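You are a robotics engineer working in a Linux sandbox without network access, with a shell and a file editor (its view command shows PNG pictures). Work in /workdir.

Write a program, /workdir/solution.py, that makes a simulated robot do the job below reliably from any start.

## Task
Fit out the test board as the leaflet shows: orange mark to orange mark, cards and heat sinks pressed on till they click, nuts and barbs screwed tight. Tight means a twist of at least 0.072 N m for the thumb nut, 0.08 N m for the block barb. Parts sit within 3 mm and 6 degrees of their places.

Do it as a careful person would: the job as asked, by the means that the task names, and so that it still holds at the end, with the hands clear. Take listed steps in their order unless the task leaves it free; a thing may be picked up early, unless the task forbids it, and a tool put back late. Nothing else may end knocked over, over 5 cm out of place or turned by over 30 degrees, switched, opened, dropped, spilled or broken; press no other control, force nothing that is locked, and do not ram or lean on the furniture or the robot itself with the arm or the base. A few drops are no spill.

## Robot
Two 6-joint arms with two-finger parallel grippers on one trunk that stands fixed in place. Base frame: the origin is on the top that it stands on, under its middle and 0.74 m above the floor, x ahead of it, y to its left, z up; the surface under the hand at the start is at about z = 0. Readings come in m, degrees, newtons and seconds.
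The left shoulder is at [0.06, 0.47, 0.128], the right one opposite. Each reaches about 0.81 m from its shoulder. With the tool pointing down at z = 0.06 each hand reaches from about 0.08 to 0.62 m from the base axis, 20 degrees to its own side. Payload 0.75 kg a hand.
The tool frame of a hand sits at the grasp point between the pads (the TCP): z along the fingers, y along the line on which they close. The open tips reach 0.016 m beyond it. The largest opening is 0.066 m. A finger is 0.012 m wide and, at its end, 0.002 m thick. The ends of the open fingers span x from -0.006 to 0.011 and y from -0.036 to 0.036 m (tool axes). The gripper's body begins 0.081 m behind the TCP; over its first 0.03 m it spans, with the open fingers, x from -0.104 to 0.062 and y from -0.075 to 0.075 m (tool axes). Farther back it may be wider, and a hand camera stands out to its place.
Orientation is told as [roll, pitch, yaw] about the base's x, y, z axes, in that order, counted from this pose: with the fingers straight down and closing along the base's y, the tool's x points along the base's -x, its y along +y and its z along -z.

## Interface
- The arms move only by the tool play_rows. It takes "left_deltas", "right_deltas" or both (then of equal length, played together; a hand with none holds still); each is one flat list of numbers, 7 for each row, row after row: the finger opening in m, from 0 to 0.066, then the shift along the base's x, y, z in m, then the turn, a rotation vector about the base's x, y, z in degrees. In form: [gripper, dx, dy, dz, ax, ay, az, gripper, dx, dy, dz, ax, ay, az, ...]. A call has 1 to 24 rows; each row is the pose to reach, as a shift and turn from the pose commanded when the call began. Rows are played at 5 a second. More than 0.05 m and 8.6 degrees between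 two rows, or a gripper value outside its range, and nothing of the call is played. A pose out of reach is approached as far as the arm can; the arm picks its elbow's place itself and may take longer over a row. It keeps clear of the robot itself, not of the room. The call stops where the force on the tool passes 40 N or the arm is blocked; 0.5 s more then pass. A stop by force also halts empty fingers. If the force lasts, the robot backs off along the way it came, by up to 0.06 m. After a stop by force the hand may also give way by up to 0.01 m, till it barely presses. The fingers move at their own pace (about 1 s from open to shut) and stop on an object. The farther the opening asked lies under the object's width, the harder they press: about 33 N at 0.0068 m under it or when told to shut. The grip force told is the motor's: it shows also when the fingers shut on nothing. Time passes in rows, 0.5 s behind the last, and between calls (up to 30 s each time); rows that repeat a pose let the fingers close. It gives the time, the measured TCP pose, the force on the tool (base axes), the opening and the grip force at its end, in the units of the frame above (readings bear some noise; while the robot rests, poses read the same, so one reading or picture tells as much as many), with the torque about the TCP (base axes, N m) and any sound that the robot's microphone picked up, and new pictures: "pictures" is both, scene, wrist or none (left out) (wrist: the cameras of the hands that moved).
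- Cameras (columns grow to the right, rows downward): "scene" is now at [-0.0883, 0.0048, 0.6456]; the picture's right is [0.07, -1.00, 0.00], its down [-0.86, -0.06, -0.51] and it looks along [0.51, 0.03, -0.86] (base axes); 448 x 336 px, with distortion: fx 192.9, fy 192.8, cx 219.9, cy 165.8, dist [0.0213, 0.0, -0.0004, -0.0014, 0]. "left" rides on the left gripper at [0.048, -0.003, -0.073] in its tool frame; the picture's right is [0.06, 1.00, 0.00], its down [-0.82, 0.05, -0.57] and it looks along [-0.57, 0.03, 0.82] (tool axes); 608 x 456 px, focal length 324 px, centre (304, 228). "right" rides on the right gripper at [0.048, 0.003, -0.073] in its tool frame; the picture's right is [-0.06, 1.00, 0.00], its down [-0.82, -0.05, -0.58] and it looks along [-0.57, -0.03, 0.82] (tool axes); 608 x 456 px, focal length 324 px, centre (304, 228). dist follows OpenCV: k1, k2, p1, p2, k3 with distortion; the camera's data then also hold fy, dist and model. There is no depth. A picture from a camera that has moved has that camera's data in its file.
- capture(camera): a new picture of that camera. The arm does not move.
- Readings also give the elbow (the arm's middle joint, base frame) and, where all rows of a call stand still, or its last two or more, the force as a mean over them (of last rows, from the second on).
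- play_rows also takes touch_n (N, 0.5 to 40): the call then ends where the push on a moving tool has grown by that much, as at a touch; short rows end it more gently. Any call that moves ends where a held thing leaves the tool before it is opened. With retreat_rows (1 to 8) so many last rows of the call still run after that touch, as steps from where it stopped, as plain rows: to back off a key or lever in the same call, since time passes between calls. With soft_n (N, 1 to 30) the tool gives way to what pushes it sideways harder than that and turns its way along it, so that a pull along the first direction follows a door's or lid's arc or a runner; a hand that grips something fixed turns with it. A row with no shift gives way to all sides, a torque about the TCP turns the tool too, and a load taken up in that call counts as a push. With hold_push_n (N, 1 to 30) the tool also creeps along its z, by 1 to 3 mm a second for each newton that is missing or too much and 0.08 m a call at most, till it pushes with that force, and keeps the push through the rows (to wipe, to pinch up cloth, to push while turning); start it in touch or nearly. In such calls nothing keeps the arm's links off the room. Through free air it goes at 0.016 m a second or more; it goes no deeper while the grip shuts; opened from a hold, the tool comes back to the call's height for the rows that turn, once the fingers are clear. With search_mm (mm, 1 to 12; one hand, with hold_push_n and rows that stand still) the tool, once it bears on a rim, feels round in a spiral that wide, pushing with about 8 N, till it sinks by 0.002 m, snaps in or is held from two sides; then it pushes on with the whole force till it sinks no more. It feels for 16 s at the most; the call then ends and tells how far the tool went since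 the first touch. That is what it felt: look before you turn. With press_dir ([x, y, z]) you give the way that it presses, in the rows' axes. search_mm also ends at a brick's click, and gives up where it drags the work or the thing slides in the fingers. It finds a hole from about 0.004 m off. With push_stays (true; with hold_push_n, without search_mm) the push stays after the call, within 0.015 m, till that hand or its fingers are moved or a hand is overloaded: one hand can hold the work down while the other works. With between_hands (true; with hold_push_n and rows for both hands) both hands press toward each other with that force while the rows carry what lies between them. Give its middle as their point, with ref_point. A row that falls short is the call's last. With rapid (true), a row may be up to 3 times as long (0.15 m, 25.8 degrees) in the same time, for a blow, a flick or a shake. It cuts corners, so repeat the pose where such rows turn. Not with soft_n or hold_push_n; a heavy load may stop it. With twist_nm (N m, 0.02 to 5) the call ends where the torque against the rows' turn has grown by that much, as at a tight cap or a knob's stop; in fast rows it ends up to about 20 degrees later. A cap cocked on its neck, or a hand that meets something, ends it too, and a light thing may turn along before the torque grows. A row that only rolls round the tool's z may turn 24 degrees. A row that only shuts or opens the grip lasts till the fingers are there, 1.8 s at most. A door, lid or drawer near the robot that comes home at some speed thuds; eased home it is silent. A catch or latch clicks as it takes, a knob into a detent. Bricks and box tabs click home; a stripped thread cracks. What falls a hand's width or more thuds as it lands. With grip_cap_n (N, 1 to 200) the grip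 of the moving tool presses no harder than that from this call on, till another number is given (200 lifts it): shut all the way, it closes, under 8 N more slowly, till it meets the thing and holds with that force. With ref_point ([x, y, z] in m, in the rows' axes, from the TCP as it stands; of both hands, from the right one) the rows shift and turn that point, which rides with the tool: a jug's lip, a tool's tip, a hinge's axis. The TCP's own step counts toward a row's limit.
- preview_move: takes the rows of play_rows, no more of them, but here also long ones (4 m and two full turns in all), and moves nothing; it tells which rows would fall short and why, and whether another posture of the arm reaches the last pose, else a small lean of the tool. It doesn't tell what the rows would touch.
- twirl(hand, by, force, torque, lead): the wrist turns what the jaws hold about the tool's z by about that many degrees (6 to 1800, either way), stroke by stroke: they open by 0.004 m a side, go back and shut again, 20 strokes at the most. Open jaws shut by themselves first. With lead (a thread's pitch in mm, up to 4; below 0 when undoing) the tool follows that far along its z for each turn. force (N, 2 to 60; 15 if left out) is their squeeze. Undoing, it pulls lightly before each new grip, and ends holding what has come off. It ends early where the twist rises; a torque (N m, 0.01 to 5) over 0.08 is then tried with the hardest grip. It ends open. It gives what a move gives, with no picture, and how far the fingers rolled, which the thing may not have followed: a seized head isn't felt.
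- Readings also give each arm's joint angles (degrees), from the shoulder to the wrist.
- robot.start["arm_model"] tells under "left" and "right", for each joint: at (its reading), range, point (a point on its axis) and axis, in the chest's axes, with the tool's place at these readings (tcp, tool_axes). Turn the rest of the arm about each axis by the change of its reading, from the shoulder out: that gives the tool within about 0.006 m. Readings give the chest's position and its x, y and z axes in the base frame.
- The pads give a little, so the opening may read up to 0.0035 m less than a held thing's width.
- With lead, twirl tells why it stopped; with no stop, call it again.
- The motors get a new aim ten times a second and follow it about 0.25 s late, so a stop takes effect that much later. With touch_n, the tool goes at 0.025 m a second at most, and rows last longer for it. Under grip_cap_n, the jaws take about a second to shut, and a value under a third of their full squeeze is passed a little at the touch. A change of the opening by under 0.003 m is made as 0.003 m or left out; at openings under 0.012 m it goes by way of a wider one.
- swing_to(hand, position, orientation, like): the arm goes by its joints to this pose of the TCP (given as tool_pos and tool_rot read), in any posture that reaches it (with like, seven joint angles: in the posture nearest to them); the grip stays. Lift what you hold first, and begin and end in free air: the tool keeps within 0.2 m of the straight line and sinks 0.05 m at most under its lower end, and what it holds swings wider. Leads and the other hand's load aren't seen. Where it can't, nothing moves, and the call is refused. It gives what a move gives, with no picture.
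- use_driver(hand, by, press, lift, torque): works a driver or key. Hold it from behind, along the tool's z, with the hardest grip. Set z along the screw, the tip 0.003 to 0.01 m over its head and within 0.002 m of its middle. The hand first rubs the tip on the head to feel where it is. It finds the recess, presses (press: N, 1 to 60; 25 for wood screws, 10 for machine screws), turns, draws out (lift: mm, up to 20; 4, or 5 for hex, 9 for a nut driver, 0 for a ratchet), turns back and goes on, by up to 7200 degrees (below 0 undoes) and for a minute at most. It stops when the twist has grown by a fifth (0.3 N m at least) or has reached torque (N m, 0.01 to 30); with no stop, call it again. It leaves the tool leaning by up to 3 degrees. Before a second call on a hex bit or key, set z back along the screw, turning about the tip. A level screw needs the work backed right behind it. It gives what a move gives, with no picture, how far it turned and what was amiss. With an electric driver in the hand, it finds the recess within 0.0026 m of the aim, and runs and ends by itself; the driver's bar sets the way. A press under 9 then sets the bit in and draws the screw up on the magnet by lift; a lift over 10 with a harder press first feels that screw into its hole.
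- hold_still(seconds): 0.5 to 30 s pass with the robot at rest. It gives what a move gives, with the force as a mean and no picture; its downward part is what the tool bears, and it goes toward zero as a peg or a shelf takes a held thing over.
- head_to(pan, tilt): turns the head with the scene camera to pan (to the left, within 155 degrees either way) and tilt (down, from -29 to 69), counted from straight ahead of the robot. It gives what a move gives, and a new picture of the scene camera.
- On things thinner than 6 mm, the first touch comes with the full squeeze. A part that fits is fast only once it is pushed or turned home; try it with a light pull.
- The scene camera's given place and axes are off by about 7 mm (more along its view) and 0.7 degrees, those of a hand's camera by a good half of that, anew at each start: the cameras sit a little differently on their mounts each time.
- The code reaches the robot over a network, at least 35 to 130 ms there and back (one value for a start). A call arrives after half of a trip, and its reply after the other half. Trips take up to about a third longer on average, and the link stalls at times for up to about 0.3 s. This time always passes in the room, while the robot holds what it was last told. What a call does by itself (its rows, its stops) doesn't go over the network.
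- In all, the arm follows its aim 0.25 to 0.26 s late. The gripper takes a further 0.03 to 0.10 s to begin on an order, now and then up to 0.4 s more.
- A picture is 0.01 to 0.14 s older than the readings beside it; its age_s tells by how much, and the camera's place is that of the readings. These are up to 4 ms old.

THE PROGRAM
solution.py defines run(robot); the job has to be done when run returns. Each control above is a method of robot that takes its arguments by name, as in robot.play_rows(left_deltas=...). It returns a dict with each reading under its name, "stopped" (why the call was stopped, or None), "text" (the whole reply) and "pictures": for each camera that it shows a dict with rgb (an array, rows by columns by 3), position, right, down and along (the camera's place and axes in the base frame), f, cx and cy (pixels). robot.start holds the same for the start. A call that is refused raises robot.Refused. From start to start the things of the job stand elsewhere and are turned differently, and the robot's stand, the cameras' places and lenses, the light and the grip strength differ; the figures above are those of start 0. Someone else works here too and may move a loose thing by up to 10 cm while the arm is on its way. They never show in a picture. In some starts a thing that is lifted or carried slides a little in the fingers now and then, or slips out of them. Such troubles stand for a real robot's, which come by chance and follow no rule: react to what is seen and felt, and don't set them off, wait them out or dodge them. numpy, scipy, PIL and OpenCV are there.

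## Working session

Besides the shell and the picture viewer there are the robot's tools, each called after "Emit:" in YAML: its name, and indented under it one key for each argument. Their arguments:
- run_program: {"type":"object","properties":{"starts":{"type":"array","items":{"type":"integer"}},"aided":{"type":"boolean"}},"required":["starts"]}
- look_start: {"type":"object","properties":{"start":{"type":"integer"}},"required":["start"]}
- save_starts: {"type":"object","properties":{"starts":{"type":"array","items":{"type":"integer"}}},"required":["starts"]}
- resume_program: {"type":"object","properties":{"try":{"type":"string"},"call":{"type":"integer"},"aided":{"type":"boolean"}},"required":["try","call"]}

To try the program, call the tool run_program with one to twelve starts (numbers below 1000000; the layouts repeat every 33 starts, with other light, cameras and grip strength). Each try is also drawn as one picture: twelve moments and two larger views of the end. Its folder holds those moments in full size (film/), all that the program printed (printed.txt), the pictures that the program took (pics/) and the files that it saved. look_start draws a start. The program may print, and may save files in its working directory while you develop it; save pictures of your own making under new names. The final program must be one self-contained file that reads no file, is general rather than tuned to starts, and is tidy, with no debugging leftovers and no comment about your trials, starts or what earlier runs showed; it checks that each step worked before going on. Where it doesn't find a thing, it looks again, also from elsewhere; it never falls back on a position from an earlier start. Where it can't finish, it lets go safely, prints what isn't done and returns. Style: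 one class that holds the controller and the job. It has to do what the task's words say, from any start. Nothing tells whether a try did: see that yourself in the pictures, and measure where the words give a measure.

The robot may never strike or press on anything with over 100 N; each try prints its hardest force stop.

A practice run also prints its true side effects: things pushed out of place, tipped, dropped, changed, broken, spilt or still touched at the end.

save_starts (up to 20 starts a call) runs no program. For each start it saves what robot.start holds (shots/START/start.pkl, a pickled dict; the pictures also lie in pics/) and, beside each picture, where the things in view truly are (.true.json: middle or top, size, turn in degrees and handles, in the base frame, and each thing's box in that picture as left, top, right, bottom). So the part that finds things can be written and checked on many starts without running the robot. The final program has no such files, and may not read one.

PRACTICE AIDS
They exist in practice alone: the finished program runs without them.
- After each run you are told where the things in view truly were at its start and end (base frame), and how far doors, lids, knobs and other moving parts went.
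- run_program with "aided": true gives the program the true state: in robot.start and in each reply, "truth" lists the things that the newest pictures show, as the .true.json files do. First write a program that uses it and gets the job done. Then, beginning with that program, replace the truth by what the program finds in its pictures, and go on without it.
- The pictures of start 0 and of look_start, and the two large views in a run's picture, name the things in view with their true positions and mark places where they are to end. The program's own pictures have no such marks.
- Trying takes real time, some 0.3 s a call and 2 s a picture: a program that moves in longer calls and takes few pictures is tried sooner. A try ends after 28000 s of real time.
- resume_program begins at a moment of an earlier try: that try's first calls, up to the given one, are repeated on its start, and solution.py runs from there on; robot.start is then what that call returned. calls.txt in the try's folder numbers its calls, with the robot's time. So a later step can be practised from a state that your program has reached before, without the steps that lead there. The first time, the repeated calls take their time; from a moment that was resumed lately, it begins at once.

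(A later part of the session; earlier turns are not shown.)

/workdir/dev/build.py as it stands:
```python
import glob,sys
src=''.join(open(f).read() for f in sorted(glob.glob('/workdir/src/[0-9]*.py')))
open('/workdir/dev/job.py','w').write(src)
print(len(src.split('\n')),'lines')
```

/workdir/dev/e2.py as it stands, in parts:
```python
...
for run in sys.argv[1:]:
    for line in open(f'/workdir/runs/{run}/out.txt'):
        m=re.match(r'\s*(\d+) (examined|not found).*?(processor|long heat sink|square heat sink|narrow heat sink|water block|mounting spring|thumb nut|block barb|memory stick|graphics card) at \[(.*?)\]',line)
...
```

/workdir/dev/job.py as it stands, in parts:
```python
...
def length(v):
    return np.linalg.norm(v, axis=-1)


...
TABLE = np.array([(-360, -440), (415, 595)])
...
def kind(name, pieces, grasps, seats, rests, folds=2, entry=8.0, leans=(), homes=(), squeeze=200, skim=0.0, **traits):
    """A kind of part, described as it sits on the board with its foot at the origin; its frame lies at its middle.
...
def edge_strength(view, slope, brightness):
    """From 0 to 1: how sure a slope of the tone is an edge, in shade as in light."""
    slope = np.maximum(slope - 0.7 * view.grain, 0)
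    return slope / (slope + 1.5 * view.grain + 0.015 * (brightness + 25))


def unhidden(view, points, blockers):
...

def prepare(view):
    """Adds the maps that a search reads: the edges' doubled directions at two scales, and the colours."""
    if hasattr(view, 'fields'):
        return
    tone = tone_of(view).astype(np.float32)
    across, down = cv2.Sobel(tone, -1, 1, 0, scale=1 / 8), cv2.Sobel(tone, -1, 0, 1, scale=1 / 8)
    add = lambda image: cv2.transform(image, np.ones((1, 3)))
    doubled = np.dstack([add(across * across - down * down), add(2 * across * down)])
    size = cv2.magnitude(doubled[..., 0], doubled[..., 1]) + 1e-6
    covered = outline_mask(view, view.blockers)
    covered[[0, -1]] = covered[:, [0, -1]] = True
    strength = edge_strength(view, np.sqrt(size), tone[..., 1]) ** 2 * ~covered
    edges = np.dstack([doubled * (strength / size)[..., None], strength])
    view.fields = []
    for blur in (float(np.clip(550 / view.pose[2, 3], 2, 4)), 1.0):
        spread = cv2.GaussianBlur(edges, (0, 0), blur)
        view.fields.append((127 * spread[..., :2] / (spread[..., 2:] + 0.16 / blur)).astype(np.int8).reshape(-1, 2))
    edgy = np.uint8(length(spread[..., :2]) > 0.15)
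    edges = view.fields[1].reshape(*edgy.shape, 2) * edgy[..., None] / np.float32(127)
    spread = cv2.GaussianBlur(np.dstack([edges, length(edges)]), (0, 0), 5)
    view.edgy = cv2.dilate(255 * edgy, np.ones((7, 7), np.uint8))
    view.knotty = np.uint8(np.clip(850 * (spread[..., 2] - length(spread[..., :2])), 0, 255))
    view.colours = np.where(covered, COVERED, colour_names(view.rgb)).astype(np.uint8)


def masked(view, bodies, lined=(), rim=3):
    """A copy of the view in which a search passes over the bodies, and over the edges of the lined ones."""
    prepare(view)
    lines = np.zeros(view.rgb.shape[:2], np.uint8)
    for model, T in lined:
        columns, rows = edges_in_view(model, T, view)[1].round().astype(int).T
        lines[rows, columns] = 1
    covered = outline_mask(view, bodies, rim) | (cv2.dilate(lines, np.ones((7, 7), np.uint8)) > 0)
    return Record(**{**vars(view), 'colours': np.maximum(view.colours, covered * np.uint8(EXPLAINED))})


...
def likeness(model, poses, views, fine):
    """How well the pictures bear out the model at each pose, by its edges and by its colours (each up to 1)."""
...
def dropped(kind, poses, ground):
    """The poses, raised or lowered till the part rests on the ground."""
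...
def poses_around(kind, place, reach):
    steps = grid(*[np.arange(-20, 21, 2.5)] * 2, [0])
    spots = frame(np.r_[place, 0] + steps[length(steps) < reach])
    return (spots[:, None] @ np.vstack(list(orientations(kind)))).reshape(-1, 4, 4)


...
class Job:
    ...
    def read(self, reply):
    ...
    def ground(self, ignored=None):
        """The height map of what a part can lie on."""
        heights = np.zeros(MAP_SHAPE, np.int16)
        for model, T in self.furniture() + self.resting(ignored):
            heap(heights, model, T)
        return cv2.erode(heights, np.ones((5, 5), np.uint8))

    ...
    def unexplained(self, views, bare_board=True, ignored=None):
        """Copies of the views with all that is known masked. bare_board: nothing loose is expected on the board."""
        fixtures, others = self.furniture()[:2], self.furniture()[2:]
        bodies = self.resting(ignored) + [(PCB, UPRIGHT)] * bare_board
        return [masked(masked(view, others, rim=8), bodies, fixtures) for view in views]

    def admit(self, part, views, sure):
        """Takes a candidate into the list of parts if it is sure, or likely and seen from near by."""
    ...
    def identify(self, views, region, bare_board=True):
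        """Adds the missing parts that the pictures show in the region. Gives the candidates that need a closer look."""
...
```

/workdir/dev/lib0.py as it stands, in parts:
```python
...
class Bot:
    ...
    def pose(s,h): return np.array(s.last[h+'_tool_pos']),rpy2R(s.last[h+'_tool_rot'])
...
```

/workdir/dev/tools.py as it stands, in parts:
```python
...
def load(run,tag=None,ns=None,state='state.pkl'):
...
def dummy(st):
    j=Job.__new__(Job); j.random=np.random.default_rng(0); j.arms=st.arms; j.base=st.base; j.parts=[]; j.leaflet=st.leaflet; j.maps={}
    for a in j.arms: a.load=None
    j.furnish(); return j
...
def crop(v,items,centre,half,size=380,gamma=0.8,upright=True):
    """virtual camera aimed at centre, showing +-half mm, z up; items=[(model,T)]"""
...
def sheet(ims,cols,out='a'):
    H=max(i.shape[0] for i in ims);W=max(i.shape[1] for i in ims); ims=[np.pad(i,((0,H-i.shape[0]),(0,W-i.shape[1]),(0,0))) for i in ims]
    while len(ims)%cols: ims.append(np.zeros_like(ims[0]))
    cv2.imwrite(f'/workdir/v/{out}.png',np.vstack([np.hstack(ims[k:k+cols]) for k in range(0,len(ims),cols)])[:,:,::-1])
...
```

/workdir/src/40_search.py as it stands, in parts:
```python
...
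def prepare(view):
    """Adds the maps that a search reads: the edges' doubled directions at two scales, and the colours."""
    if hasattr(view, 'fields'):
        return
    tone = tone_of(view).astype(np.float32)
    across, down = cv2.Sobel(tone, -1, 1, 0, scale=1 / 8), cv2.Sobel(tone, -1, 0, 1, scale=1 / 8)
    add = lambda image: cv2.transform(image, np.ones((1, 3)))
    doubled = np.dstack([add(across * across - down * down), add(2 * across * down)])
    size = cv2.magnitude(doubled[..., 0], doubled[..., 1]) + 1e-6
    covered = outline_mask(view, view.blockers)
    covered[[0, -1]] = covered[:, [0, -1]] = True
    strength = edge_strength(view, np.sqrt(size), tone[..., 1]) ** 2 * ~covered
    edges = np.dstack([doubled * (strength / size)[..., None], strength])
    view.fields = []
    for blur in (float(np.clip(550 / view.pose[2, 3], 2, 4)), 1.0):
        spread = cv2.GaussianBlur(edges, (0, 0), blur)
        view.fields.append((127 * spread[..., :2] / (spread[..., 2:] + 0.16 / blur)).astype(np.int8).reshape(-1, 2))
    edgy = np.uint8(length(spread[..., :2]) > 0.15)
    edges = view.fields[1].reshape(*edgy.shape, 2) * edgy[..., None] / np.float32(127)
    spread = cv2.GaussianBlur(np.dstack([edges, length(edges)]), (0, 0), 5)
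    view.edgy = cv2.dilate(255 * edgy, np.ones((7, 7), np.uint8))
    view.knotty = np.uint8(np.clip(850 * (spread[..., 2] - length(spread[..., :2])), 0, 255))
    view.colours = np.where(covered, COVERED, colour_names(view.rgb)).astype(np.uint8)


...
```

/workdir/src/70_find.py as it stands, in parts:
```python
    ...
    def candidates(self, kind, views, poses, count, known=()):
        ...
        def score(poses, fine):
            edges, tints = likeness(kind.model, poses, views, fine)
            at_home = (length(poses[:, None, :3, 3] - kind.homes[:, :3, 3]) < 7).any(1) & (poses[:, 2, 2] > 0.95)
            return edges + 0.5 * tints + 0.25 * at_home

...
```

View /workdir/v/a.png

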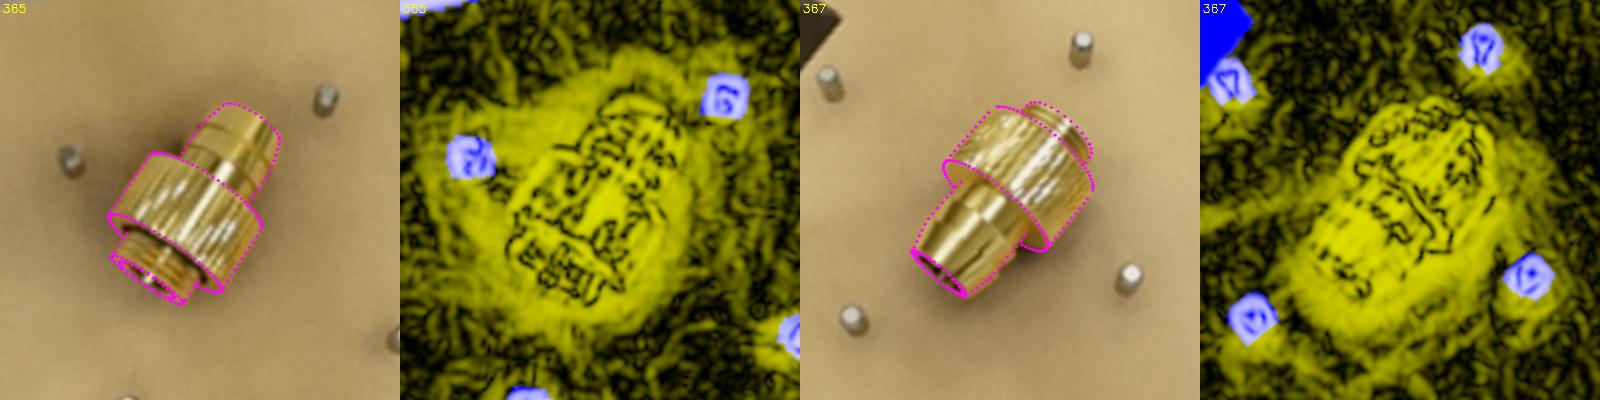

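```bash
cd /workdir && cat > dev/e4.py <<'EOF'
"""benchmark of identify on the views of start_up"""
import sys,re; sys.path.insert(0,'/workdir/dev')
from tools import *
import job
ims=[]
def first_views(run):
    at=sorted(glob.glob(f'/workdir/runs/{run}/w/at*.pk'),key=lambda f:int(os.path.basename(f)[2:-3]))
    n=int(os.path.basename(at[0])[2:-3]) if at else 10**5
    V,st=load(run,ns=range(n+1)); T={}
    for v in V:
        for x in v.truth:
            if x['name'] in KIND: T[(x['name'],*np.round(np.array(x['centre'])*200))]=(x['name'],np.array(x['centre'])*1000+st.shift,x)
    TT=[]
    for t in T.values():
        if not any(t[0]==u[0] and length(t[1]-u[1])<8 for u in TT): TT.append(t)
    return V,st,TT
if __name__=='__main__':
  for run in sys.argv[1:]:
    V,st,T=first_views(run); j=dummy(st); j.blanks=[]; t=time.process_time(); D=j.identify(V,TABLE)
    if D and D[0].kind.folds:
        for p in D: j.admit(p,V,True)
        D=j.identify(V,TABLE)
    print(run,len(V),'views',len(j.parts),'found',len(T),'true','%.0fs'%(time.process_time()-t),'doubtful',[(d.kind.name[:7],d.pose[:2,3].round().tolist(),round(d.score,2)) for d in D])
    for p in j.parts:
        if not any(n==p.kind.name and length(c-p.pose[:3,3])<10 for n,c,_ in T): print('   FALSE',p.kind.name,p.pose[:3,3].round(),'%.2f'%p.score,[(n,length(c-p.pose[:3,3]).round()) for n,c,_ in T if length(c-p.pose[:3,3])<30])
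    for n,c,x in T:
        if not any(n==p.kind.name and length(c-p.pose[:3,3])<10 for p in j.parts):
            near=sorted([v for v in V if unhidden(v,c[None],v.blockers)[0]],key=lambda v:length(v.pose[:3,3]-c))
            print('   MISSED',n,c.round(),x.get('tilt'),'views at',[int(length(v.pose[:3,3]-c)) for v in near][:6]); ims+=[crop(v,[],c,35,160) for v in near[:2]]
  if ims: sheet(ims[:60],10)
EOF
(python3 dev/e4.py 014_start0 014_start1 014_start4 014_start7 014_start10 014_start12 > /tmp/a.txt; cp v/a.png v/b.png) ; cat /tmp/a.txt
```

```text
014_start0 36 views 17 found 20 true 25s doubtful [('mountin', [128.0, -176.0], np.float64(0.82)), ('thumb n', [-113.0, 23.0], np.float64(0.64)), ('block b', [-47.0, -314.0], np.float64(0.66)), ('block b', [-49.0, -271.0], np.float64(0.59))]
   FALSE long heat sink [-254.  134.    5.] 0.81 [('long heat sink', np.float64(11.0))]
   MISSED mounting spring [ 127. -176.    9.] 0 views at [220, 289, 300, 332, 373, 387]
   MISSED long heat sink [-248.  125.    7.] 0 views at [327, 366, 377, 403, 469, 471]
   MISSED thumb nut [-110.   22.    8.] 90 views at [253, 261, 262, 266, 316, 349]
   MISSED block barb [  14. -299.   14.] 90 views at [179, 182, 245, 291, 334, 372]
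014_start1 40 views 19 found 20 true 26s doubtful [('mountin', [-164.0, -222.0], np.float64(0.87)), ('block b', [74.0, -169.0], np.float64(0.67))]
   MISSED mounting spring [-164. -223.    9.] 0 views at [217, 279, 297, 308, 316, 401]
014_start4 42 views 19 found 20 true 26s doubtful [('thumb n', [215.0, -328.0], np.float64(0.79)), ('mountin', [53.0, -346.0], np.float64(0.57))]
   FALSE block barb [ -54. -273.   15.] 0.66 []
   MISSED mounting spring [ 214. -327.    9.] 0 views at [298, 301, 301, 510, 535, 540]
   MISSED block barb [ -36. -337.   14.] 90 views at [172, 178, 179, 181, 284, 318]
014_start7 37 views 19 found 20 true 24s doubtful [('block b', [-160.0, -139.0], np.float64(0.66)), ('block b', [-159.0, -139.0], np.float64(0.68))]
   MISSED block barb [-159. -139.   10.] 90 views at [294, 295, 308, 346, 349, 363]
014_start10 36 views 18 found 20 true 21s doubtful [('thumb n', [-222.0, -185.0], np.float64(0.75)), ('mountin', [151.0, -130.0], np.float64(0.47)), ('mountin', [-356.0, 469.0], np.float64(0.37))]
   MISSED mounting spring [-222. -185.    9.] 0 views at [306, 335, 401, 519, 611, 612]
   MISSED mounting spring [  75. -315.    6.] 90 views at [273, 349, 374, 434, 532]
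014_start12 38 views 16 found 18 true 22s doubtful [('mountin', [-151.0, -178.0], np.float64(0.81)), ('mountin', [-231.0, -229.0], np.float64(0.81)), ('mountin', [155.0, -74.0], np.float64(0.66)), ('block b', [-137.0, -337.0], np.float64(0.63)), ('mountin', [-81.0, -175.0], np.float64(0.57))]
   FALSE graphics card [242. 321.   6.] 0.90 []
   FALSE memory stick [ -8. 186.  22.] 0.81 []
   MISSED mounting spring [-232. -228.    9.] 0 views at [297, 310, 335, 640, 644]
   MISSED mounting spring [-151. -178.    9.] 0 views at [260, 276, 289, 311, 319, 323]
   MISSED mounting spring [154. -74.  14.] 0 views at [255, 256, 307, 319, 321, 330]
   MISSED block barb [-137. -336.   10.] 90 views at [276, 288, 317, 372, 477]
```

View /workdir/v/b.png

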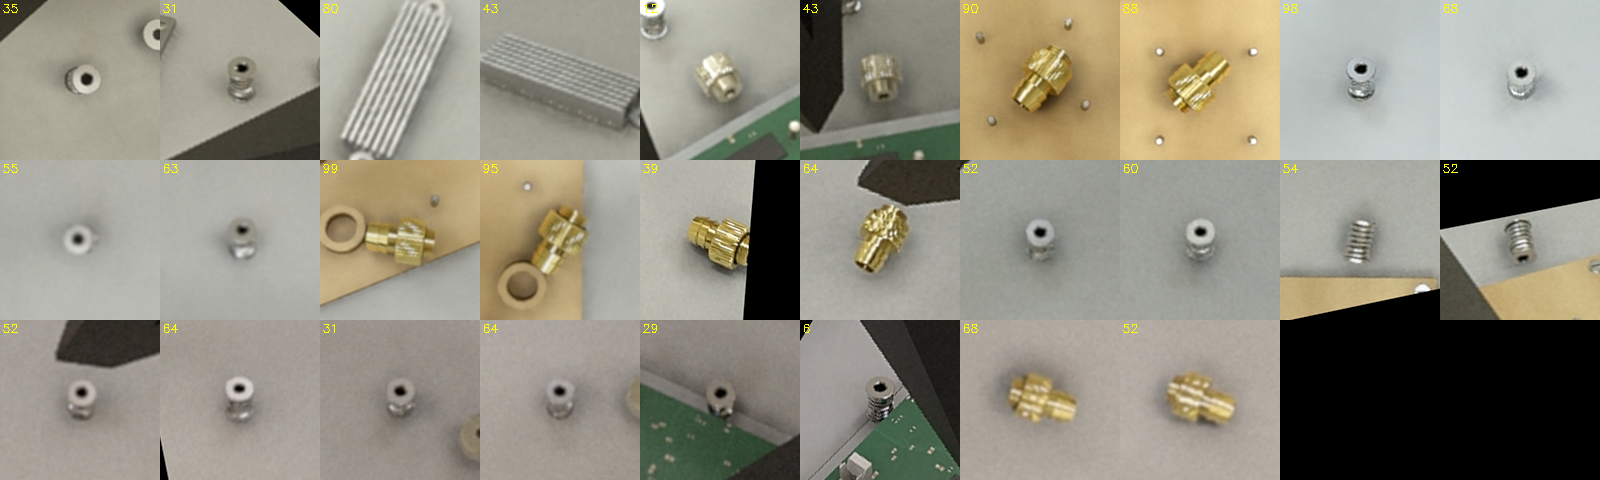

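```bash
cd /workdir && cat > dev/e5.py <<'EOF'
"""margin of the likeness at true poses in close views"""
import sys,re; sys.path.insert(0,'/workdir/dev')
from tools import *
import job
E=[]
for run in sys.argv[1:]:
    for line in open(f'/workdir/runs/{run}/out.txt'):
        m=re.match(r'\s*(\d+) (examined|not found).*?(mounting spring|thumb nut|block barb) at \[(.*?)\]',line)
        if not m: continue
        n=int(m.group(1)); p=np.array(m.group(4).split(),float); V,st=load(run,ns=range(n-4,n+1)); V=V[-2:]; j=dummy(st)
        j.parts=[Record(kind=KIND[k],pose=T,seat=s) for k,T,s in V[-1].parts]; part=min([q for q in j.parts if q.kind.name==m.group(3)],key=lambda q:length(q.pose[:3,3]-p))
        c=[(np.array(x['centre'])*1000+st.shift,x) for v in V for x in v.truth if x['name']==m.group(3)]; c,x=min(c,key=lambda c:length(c[0]-p))
        E.append((run,n,j,V,part,c,x,j.ground(part)))
src=open('/workdir/dev/job.py').read(); a=src.index('def prepare(view)'); b=src.index('def masked('); P=src[a:b]
for name,new in [('now','** 2 * ~covered'),('hp.8',"** 2 * ~covered * np.clip((np.sqrt(size) / cv2.GaussianBlur(np.sqrt(size), (0, 0), 2) - 0.8) / 0.6, 0, 1)"),('hp1',"** 2 * ~covered * np.clip((np.sqrt(size) / cv2.GaussianBlur(np.sqrt(size), (0, 0), 2) - 1) / 0.5, 0, 1)"),('hp1w',"** 2 * ~covered * np.clip((np.sqrt(size) / cv2.GaussianBlur(np.sqrt(size), (0, 0), 3.5) - 1) / 0.8, 0, 1)")]:
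    exec(P.replace('** 2 * ~covered',new),job.__dict__); out=[]
    for run,n,j,V,part,c,x,g in E:
        for v in V: vars(v).pop('fields',0)
        k=part.kind; rest=j.unexplained(V,False,part); Q=dropped(k,poses_around(k,c[:2],18),g); good=(length(Q[:,:2,3]-c[:2])<2)&(np.abs(np.degrees(np.arccos(np.clip(Q[:,2,2],-1,1)))-x['tilt'])<20); far=length(Q[:,:2,3]-c[:2])>4
        r=[]
        for f in(0,1): e,t=likeness(k.model,Q,rest,f); s=e+0.5*t; r+=[e[good].max(),s[good].max()-s[far].max()]
        out.append(r)
    out=np.array(out); print(name,'mean',out.mean(0),'min',out.min(0)); print('   ',out[:,1],'\n   ',out[:,3])
print([e[4].kind.name.split()[1] for e in E])
EOF
python3 dev/e5.py 014_start0 014_start1 014_start7
```

```text
now mean [0.31 0.14 0.44 0.28] min [ 0.1  -0.01  0.26  0.11]
    [ 0.19  0.16  0.17  0.1   0.24  0.14 -0.01 -0.    0.18  0.03  0.46  0.09  0.02  0.1   0.09  0.11  0.14  0.32] 
    [0.35 0.3  0.29 0.28 0.44 0.22 0.12 0.11 0.36 0.25 0.54 0.19 0.11 0.24 0.26 0.24 0.27 0.42]
hp.8 mean [0.35 0.19 0.42 0.29] min [0.11 0.02 0.23 0.12]
    [0.26 0.2  0.22 0.16 0.29 0.17 0.02 0.03 0.22 0.06 0.49 0.16 0.08 0.15 0.14 0.16 0.19 0.35] 
    [0.39 0.32 0.33 0.3  0.44 0.26 0.14 0.12 0.38 0.24 0.5  0.23 0.15 0.25 0.28 0.23 0.27 0.38]
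hp1 mean [0.35 0.2  0.39 0.29] min [0.1  0.03 0.2  0.13]
    [0.28 0.22 0.24 0.19 0.31 0.19 0.03 0.06 0.25 0.09 0.49 0.18 0.09 0.15 0.14 0.18 0.2  0.34] 
    [0.39 0.32 0.33 0.3  0.44 0.27 0.15 0.13 0.37 0.23 0.46 0.24 0.16 0.22 0.27 0.22 0.26 0.35]
hp1w mean [0.35 0.2  0.38 0.28] min [0.1  0.04 0.19 0.13]
    [0.28 0.22 0.24 0.19 0.32 0.19 0.04 0.07 0.23 0.09 0.49 0.18 0.09 0.13 0.13 0.17 0.21 0.34] 
    [0.38 0.32 0.34 0.28 0.46 0.28 0.13 0.13 0.35 0.21 0.48 0.22 0.16 0.21 0.27 0.22 0.27 0.35]
['spring', 'spring', 'nut', 'nut', 'nut', 'nut', 'barb', 'barb', 'barb', 'barb', 'barb', 'spring', 'nut', 'spring', 'nut', 'barb', 'barb', 'barb']
```

```bash
cd /workdir && python3 - <<'EOF'
p='src/40_search.py'; s=open(p).read()
s=s.replace('''    strength = edge_strength(view, np.sqrt(size), tone[..., 1]) ** 2 * ~covered
''','''    slope = np.sqrt(size)
    crisp = np.clip((slope / cv2.GaussianBlur(slope, (0, 0), 2) - 0.7) / 0.5, 0, 1)
    strength = edge_strength(view, slope, tone[..., 1]) ** 2 * crisp * ~covered
''')
open(p,'w').write(s)
p='src/70_find.py'; s=open(p).read()
s=s.replace('''            edges, tints = likeness(kind.model, poses, views, fine)
            at_home''','''            edges, tints = likeness(kind.model, poses, views, fine or not kind.folds)
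            at_home''')
open(p,'w').write(s)
EOF
python3 dev/build.py; (python3 dev/e4.py 014_start0 014_start1 014_start4 014_start7 014_start10 014_start12 013_start3 > /tmp/a.txt &  python3 dev/e4.py 013_start4 013_start5 013_start13 013_start16 013_start20 013_start26 013_start30 > /tmp/b.txt; wait); cat /tmp/a.txt /tmp/b.txt | sed -e 's/np.float64//g' -e 's/\.0\b//g' | cut -c1-250
```

```text
1920 lines
014_start0 36 views 19 found 20 true 22s doubtful [('thumb n', [-235, -336], (0.79)), ('thumb n', [-215, 143], (0.56))]
   MISSED thumb nut [-235. -336.    8.] 0 views at [300, 324, 350, 375, 634]
014_start1 40 views 16 found 20 true 22s doubtful [('thumb n', [-133, -147], (0.91)), ('block b', [75, -169], (0.66)), ('block b', [74, -169], (0.68)), ('thumb n', [178, -94], (0.65))]
   MISSED thumb nut [178. -93.   8.] 90 views at [273, 290, 309, 336, 398, 440]
   MISSED thumb nut [-133. -147.    8.] 0 views at [210, 248, 273, 316, 336, 353]
   MISSED block barb [  75. -169.   10.] 90 views at [258, 273, 281, 299, 300, 303]
   MISSED graphics card [184. 232.   8.] 90 views at [213, 219, 282, 319, 331, 332]
014_start4 42 views 17 found 20 true 21s doubtful [('thumb n', [216, -328], (0.76)), ('thumb n', [-137, 76], (0.91)), ('thumb n', [182, -90], (0.79)), ('mountin', [104, -189], (0.54))]
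   MISSED mounting spring [ 214. -327.    9.] 0 views at [298, 301, 301, 510, 535, 540]
   MISSED thumb nut [-137.   77.    8.] 0 views at [209, 261, 308, 315, 333, 354]
   MISSED thumb nut [182. -90.   8.] 0 views at [311, 337, 340, 361, 362, 386]
014_start7 37 views 16 found 20 true 20s doubtful [('thumb n', [-121, -288], (0.92)), ('thumb n', [-208, -218], (0.87)), ('thumb n', [-193, -72], (0.85)), ('block b', [-160, -139], (0.67)), ('block b', [-160, -139], (0.66))]
   MISSED thumb nut [-192.  -72.    8.] 0 views at [300, 344, 353, 365, 382, 394]
   MISSED thumb nut [-121. -288.    8.] 0 views at [276, 292, 297, 317, 331, 386]
   MISSED thumb nut [-208. -218.    8.] 0 views at [299, 311, 329, 358, 369, 464]
   MISSED block barb [-159. -139.   10.] 90 views at [294, 295, 308, 346, 349, 363]
014_start10 36 views 14 found 20 true 18s doubtful [('thumb n', [-142, -72], (0.99)), ('mountin', [-221, -185], (0.73)), ('thumb n', [175, 128], (0.92)), ('mountin', [-9, -342], (0.67)), ('thumb n', [74, -315], (0.65)), ('thumb n', [16, -269], (0.72)
   MISSED mounting spring [  -9. -341.   13.] 0 views at [311, 345, 347, 351, 437]
   MISSED thumb nut [-142.  -71.    8.] 0 views at [276, 290, 313, 332, 334, 335]
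   MISSED thumb nut [175. 128.   8.] 0 views at [239, 246, 262, 351, 383, 392]
   MISSED thumb nut [  15. -269.   12.] 0 views at [237, 323, 328, 385, 387, 390]
   MISSED mounting spring [-222. -185.    9.] 0 views at [306, 335, 401, 519, 611, 612]
   MISSED mounting spring [  75. -315.    6.] 90 views at [273, 349, 374, 434, 532]
014_start12 38 views 13 found 18 true 20s doubtful [('mountin', [-231, -228], (0.8)), ('thumb n', [5, -156], (0.92)), ('mountin', [154, -73], (0.66)), ('thumb n', [-135, -143], (0.89)), ('thumb n', [-170, 35], (0.84)), ('thumb n', [187, -333], (0.82)
   FALSE graphics card [241. 321.   7.] 0.86 []
   FALSE memory stick [ -8. 186.  23.] 0.76 []
   MISSED mounting spring [-232. -228.    9.] 0 views at [297, 310, 335, 640, 644]
   MISSED mounting spring [154. -74.  14.] 0 views at [255, 256, 307, 319, 321, 330]
   MISSED thumb nut [-135. -143.    8.] 0 views at [257, 280, 280, 323, 326, 339]
   MISSED thumb nut [ 186. -332.    8.] 0 views at [308, 313, 334, 350, 466, 592]
   MISSED thumb nut [-170.   36.    8.] 0 views at [264, 307, 352, 377, 382, 447]
   MISSED thumb nut [   6. -156.    8.] 0 views at [249, 251, 265, 267, 271, 296]
   MISSED block barb [-137. -336.   10.] 90 views at [276, 288, 317, 372, 477]
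013_start3 38 views 8 found 20 true 19s doubtful [('square ', [4, -202], (0.5))]
   MISSED mounting spring [ 115. -225.    9.] 0 views at [223, 242, 360, 400, 410, 429]
   MISSED mounting spring [  86. -147.    6.] 90 views at [201, 234, 236, 240, 287, 293]
   MISSED mounting spring [-230. -114.    9.] 0 views at [341, 368, 374, 434, 460, 490]
   MISSED mounting spring [-141. -306.    9.] 0 views at [296, 314, 453, 488, 505, 554]
   MISSED square heat sink [225. 284.   8.] 0 views at [302, 310, 316, 340, 355, 361]
   MISSED thumb nut [-162.  -92.    8.] 0 views at [313, 323, 338, 359, 367, 371]
   MISSED thumb nut [ 169. -208.    8.] 0 views at [234, 273, 294, 384, 425, 452]
   MISSED thumb nut [-112. -361.    8.] 0 views at [284, 310, 324, 427, 533, 583]
   MISSED thumb nut [-215. -197.    8.] 0 views at [316, 338, 422, 445, 545]
   MISSED block barb [-212. -151.   10.] 90 views at [321, 347, 389, 422, 510]
   MISSED block barb [-188.   45.   10.] 90 views at [291, 333, 356, 376, 378, 381]
   MISSED graphics card [179. 130.  17.] 80 views at [291, 321, 324, 365, 382, 395]
013_start4 39 views 17 found 20 true 20s doubtful [('mountin', [-177, -292], (0.82)), ('thumb n', [181, -90], (0.89)), ('block b', [-37, -333], (0.49)), ('block b', [-31, -338], (0.51))]
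   MISSED mounting spring [-177. -290.    9.] 0 views at [260, 286, 299, 308, 318, 468]
   MISSED thumb nut [182. -90.   8.] 0 views at [265, 286, 342, 343, 410, 476]
   MISSED block barb [ -36. -337.   14.] 90 views at [277, 302, 304, 363, 372, 539]
013_start5 36 views 15 found 19 true 22s doubtful [('thumb n', [-134, -190], (0.95)), ('mountin', [-0, -348], (0.64)), ('thumb n', [171, 162], (0.89)), ('block b', [148, -210], (0.65)), ('block b', [-187, -167], (0.65)), ('block b', [-187, -166], (0.
   FALSE graphics card [ 33. 430.   8.] 0.85 []
   FALSE square heat sink [203. 316.  37.] 0.57 [('square heat sink', (30))]
   MISSED square heat sink [207. 310.   8.] 0 views at [285, 312, 383, 452, 602, 645]
   MISSED thumb nut [171. 163.   8.] 0 views at [269, 277, 281, 305, 316, 347]
   MISSED thumb nut [-133. -190.    8.] 0 views at [283, 286, 289, 414, 417, 491]
   MISSED block barb [ 148. -210.   10.] 90 views at [291, 303, 349, 393, 398, 411]
   MISSED block barb [-187. -166.   10.] 90 views at [288, 292, 292, 318, 321, 420]
   MISSED mounting spring [   0. -347.   13.] 0 views at [354, 365, 366, 381, 431, 435]
013_start13 41 views 16 found 20 true 23s doubtful [('thumb n', [171, -163], (0.91)), ('thumb n', [-124, -3], (0.89)), ('mountin', [-195, -107], (0.76)), ('mountin', [191, 173], (0.67)), ('thumb n', [188, 92], (0.58))]
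   FALSE long heat sink [200. 126.  11.] 0.85 [('long heat sink', (13))]
   MISSED long heat sink [188. 129.   7.] 0 views at [253, 260, 289, 311, 342, 356]
   MISSED thumb nut [ 171. -162.    8.] 0 views at [262, 312, 325, 343, 379, 395]
   MISSED thumb nut [-124.   -3.    8.] 0 views at [241, 267, 297, 312, 342, 347]
   MISSED block barb [ 188. -102.   10.] 90 views at [250, 330, 332, 342, 351, 352]
   MISSED mounting spring [-195. -108.    9.] 0 views at [281, 294, 306, 347, 367, 499]
013_start16 39 views 17 found 19 true 21s doubtful [('thumb n', [-161, -324], (0.85)), ('block b', [52, -341], (0.55)), ('mountin', [1, -363], (0.63)), ('thumb n', [152, -133], (0.54))]
   FALSE graphics card [-116.  130.   12.] 0.68 []
   MISSED mounting spring [   2. -363.    6.] 90 views at [278, 324, 381, 557, 653]
   MISSED thumb nut [-161. -323.    8.] 0 views at [291, 305, 480, 599]
   MISSED block barb [  52. -342.   14.] 90 views at [280, 306, 310]
013_start20 39 views 15 found 17 true 21s doubtful [('thumb n', [14, -162], (0.96)), ('mountin', [-138, -310], (0.75)), ('thumb n', [-102, -163], (0.92)), ('thumb n', [-138, -34], (0.85)), ('mountin', [-226, 9], (0.67)), ('thumb n', [149, -241], (0.7
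   FALSE graphics card [ 33. 132.  19.] 0.73 []
   FALSE memory stick [ -7. 185.  23.] 0.77 []
   FALSE memory stick [ -8. 218.  23.] 0.70 []
   FALSE water block [ 173. -315.   17.] 0.52 []
   MISSED water block [ 192. -283.   14.] 0 views at [269, 270, 280, 283, 326, 477]
   MISSED mounting spring [-225.    9.    9.] 0 views at [363, 381, 426, 470, 475, 482]
   MISSED mounting spring [-139. -311.    9.] 0 views at [320, 331, 337, 571]
   MISSED thumb nut [-137.  -34.    8.] 0 views at [286, 329, 338, 344, 378, 399]
   MISSED thumb nut [  14. -162.    8.] 0 views at [244, 250, 259, 266, 277, 293]
   MISSED thumb nut [-102. -163.    8.] 0 views at [253, 290, 300, 328, 349, 375]
013_start26 31 views 8 found 20 true 22s doubtful [('water b', [140, -254], (0.46))]
   FALSE square heat sink [ -37. -219.   21.] 0.56 [('processor', (26))]
   FALSE long heat sink [ 131. -222.   12.] 0.64 []
   MISSED water block [ 149. -266.   14.] 0 views at [331, 516, 549, 555]
   MISSED narrow heat sink [284. 266.   7.] 90 views at [446, 518, 553, 567, 579, 590]
   MISSED long heat sink [ 91. 431.   7.] 0 views at [576, 650, 651, 654, 656, 658]
   MISSED square heat sink [-172.  371.    8.] 0 views at [508, 609, 612, 612, 620, 629]
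   MISSED thumb nut [ 143. -181.    8.] 0 views at [249, 253, 272, 292, 305, 324]
   MISSED thumb nut [-104. -279.    8.] 90 views at [325, 416, 465]
   MISSED thumb nut [-141.  -20.    8.] 0 views at [276, 280, 296, 296, 311, 316]
   MISSED thumb nut [-110. -115.    8.] 90 views at [217, 234, 234, 248, 251, 269]
   MISSED block barb [  53. -142.   13.] 118 views at [211, 216, 221, 221, 228, 233]
   MISSED block barb [-152. -275.   10.] 90 views at [344, 404, 472]
   MISSED mounting spring [-50. 128.  14.] 0 views at [228, 244, 251, 295, 343, 362]
   MISSED mounting spring [ -17. -309.   13.] 0 views at [463, 480, 603]
   MISSED mounting spring [-168. -215.    9.] 0 views at [339, 353, 415, 430, 572]
   MISSED mounting spring [ 114. -346.    9.] 0 views at [554, 595, 629]
013_start30 43 views 9 found 20 true 19s doubtful [('square ', [21, 237], (0.56))]
   MISSED square heat sink [232. 301.   8.] 0 views at [256, 274, 337, 364, 429, 635]
   MISSED thumb nut [-136.   90.    8.] 0 views at [307, 319, 328, 331, 346, 355]
   MISSED thumb nut [-166. -180.    8.] 0 views at [271, 295, 300, 321, 329, 356]
   MISSED thumb nut [-115. -352.    8.] 0 views at [324, 331, 356, 487, 494, 594]
   MISSED thumb nut [-101. -139.    8.] 0 views at [245, 277, 303, 308, 315, 317]
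   MISSED block barb [-142. -268.   10.] 90 views at [268, 288, 313, 326, 439, 445]
   MISSED block barb [-241. -265.   10.] 90 views at [282, 292, 329, 356, 363, 506]
   MISSED mounting spring [-183.    2.    9.] 0 views at [302, 333, 349, 382, 385, 390]
   MISSED mounting spring [  19. -295.   13.] 0 views at [249, 291, 316, 484, 500, 539]
   MISSED mounting spring [  31. -261.   13.] 0 views at [245, 288, 322, 451, 470, 506]
   MISSED mounting spring [  95. -271.    9.] 0 views at [311, 311, 318, 494, 531, 561]
```

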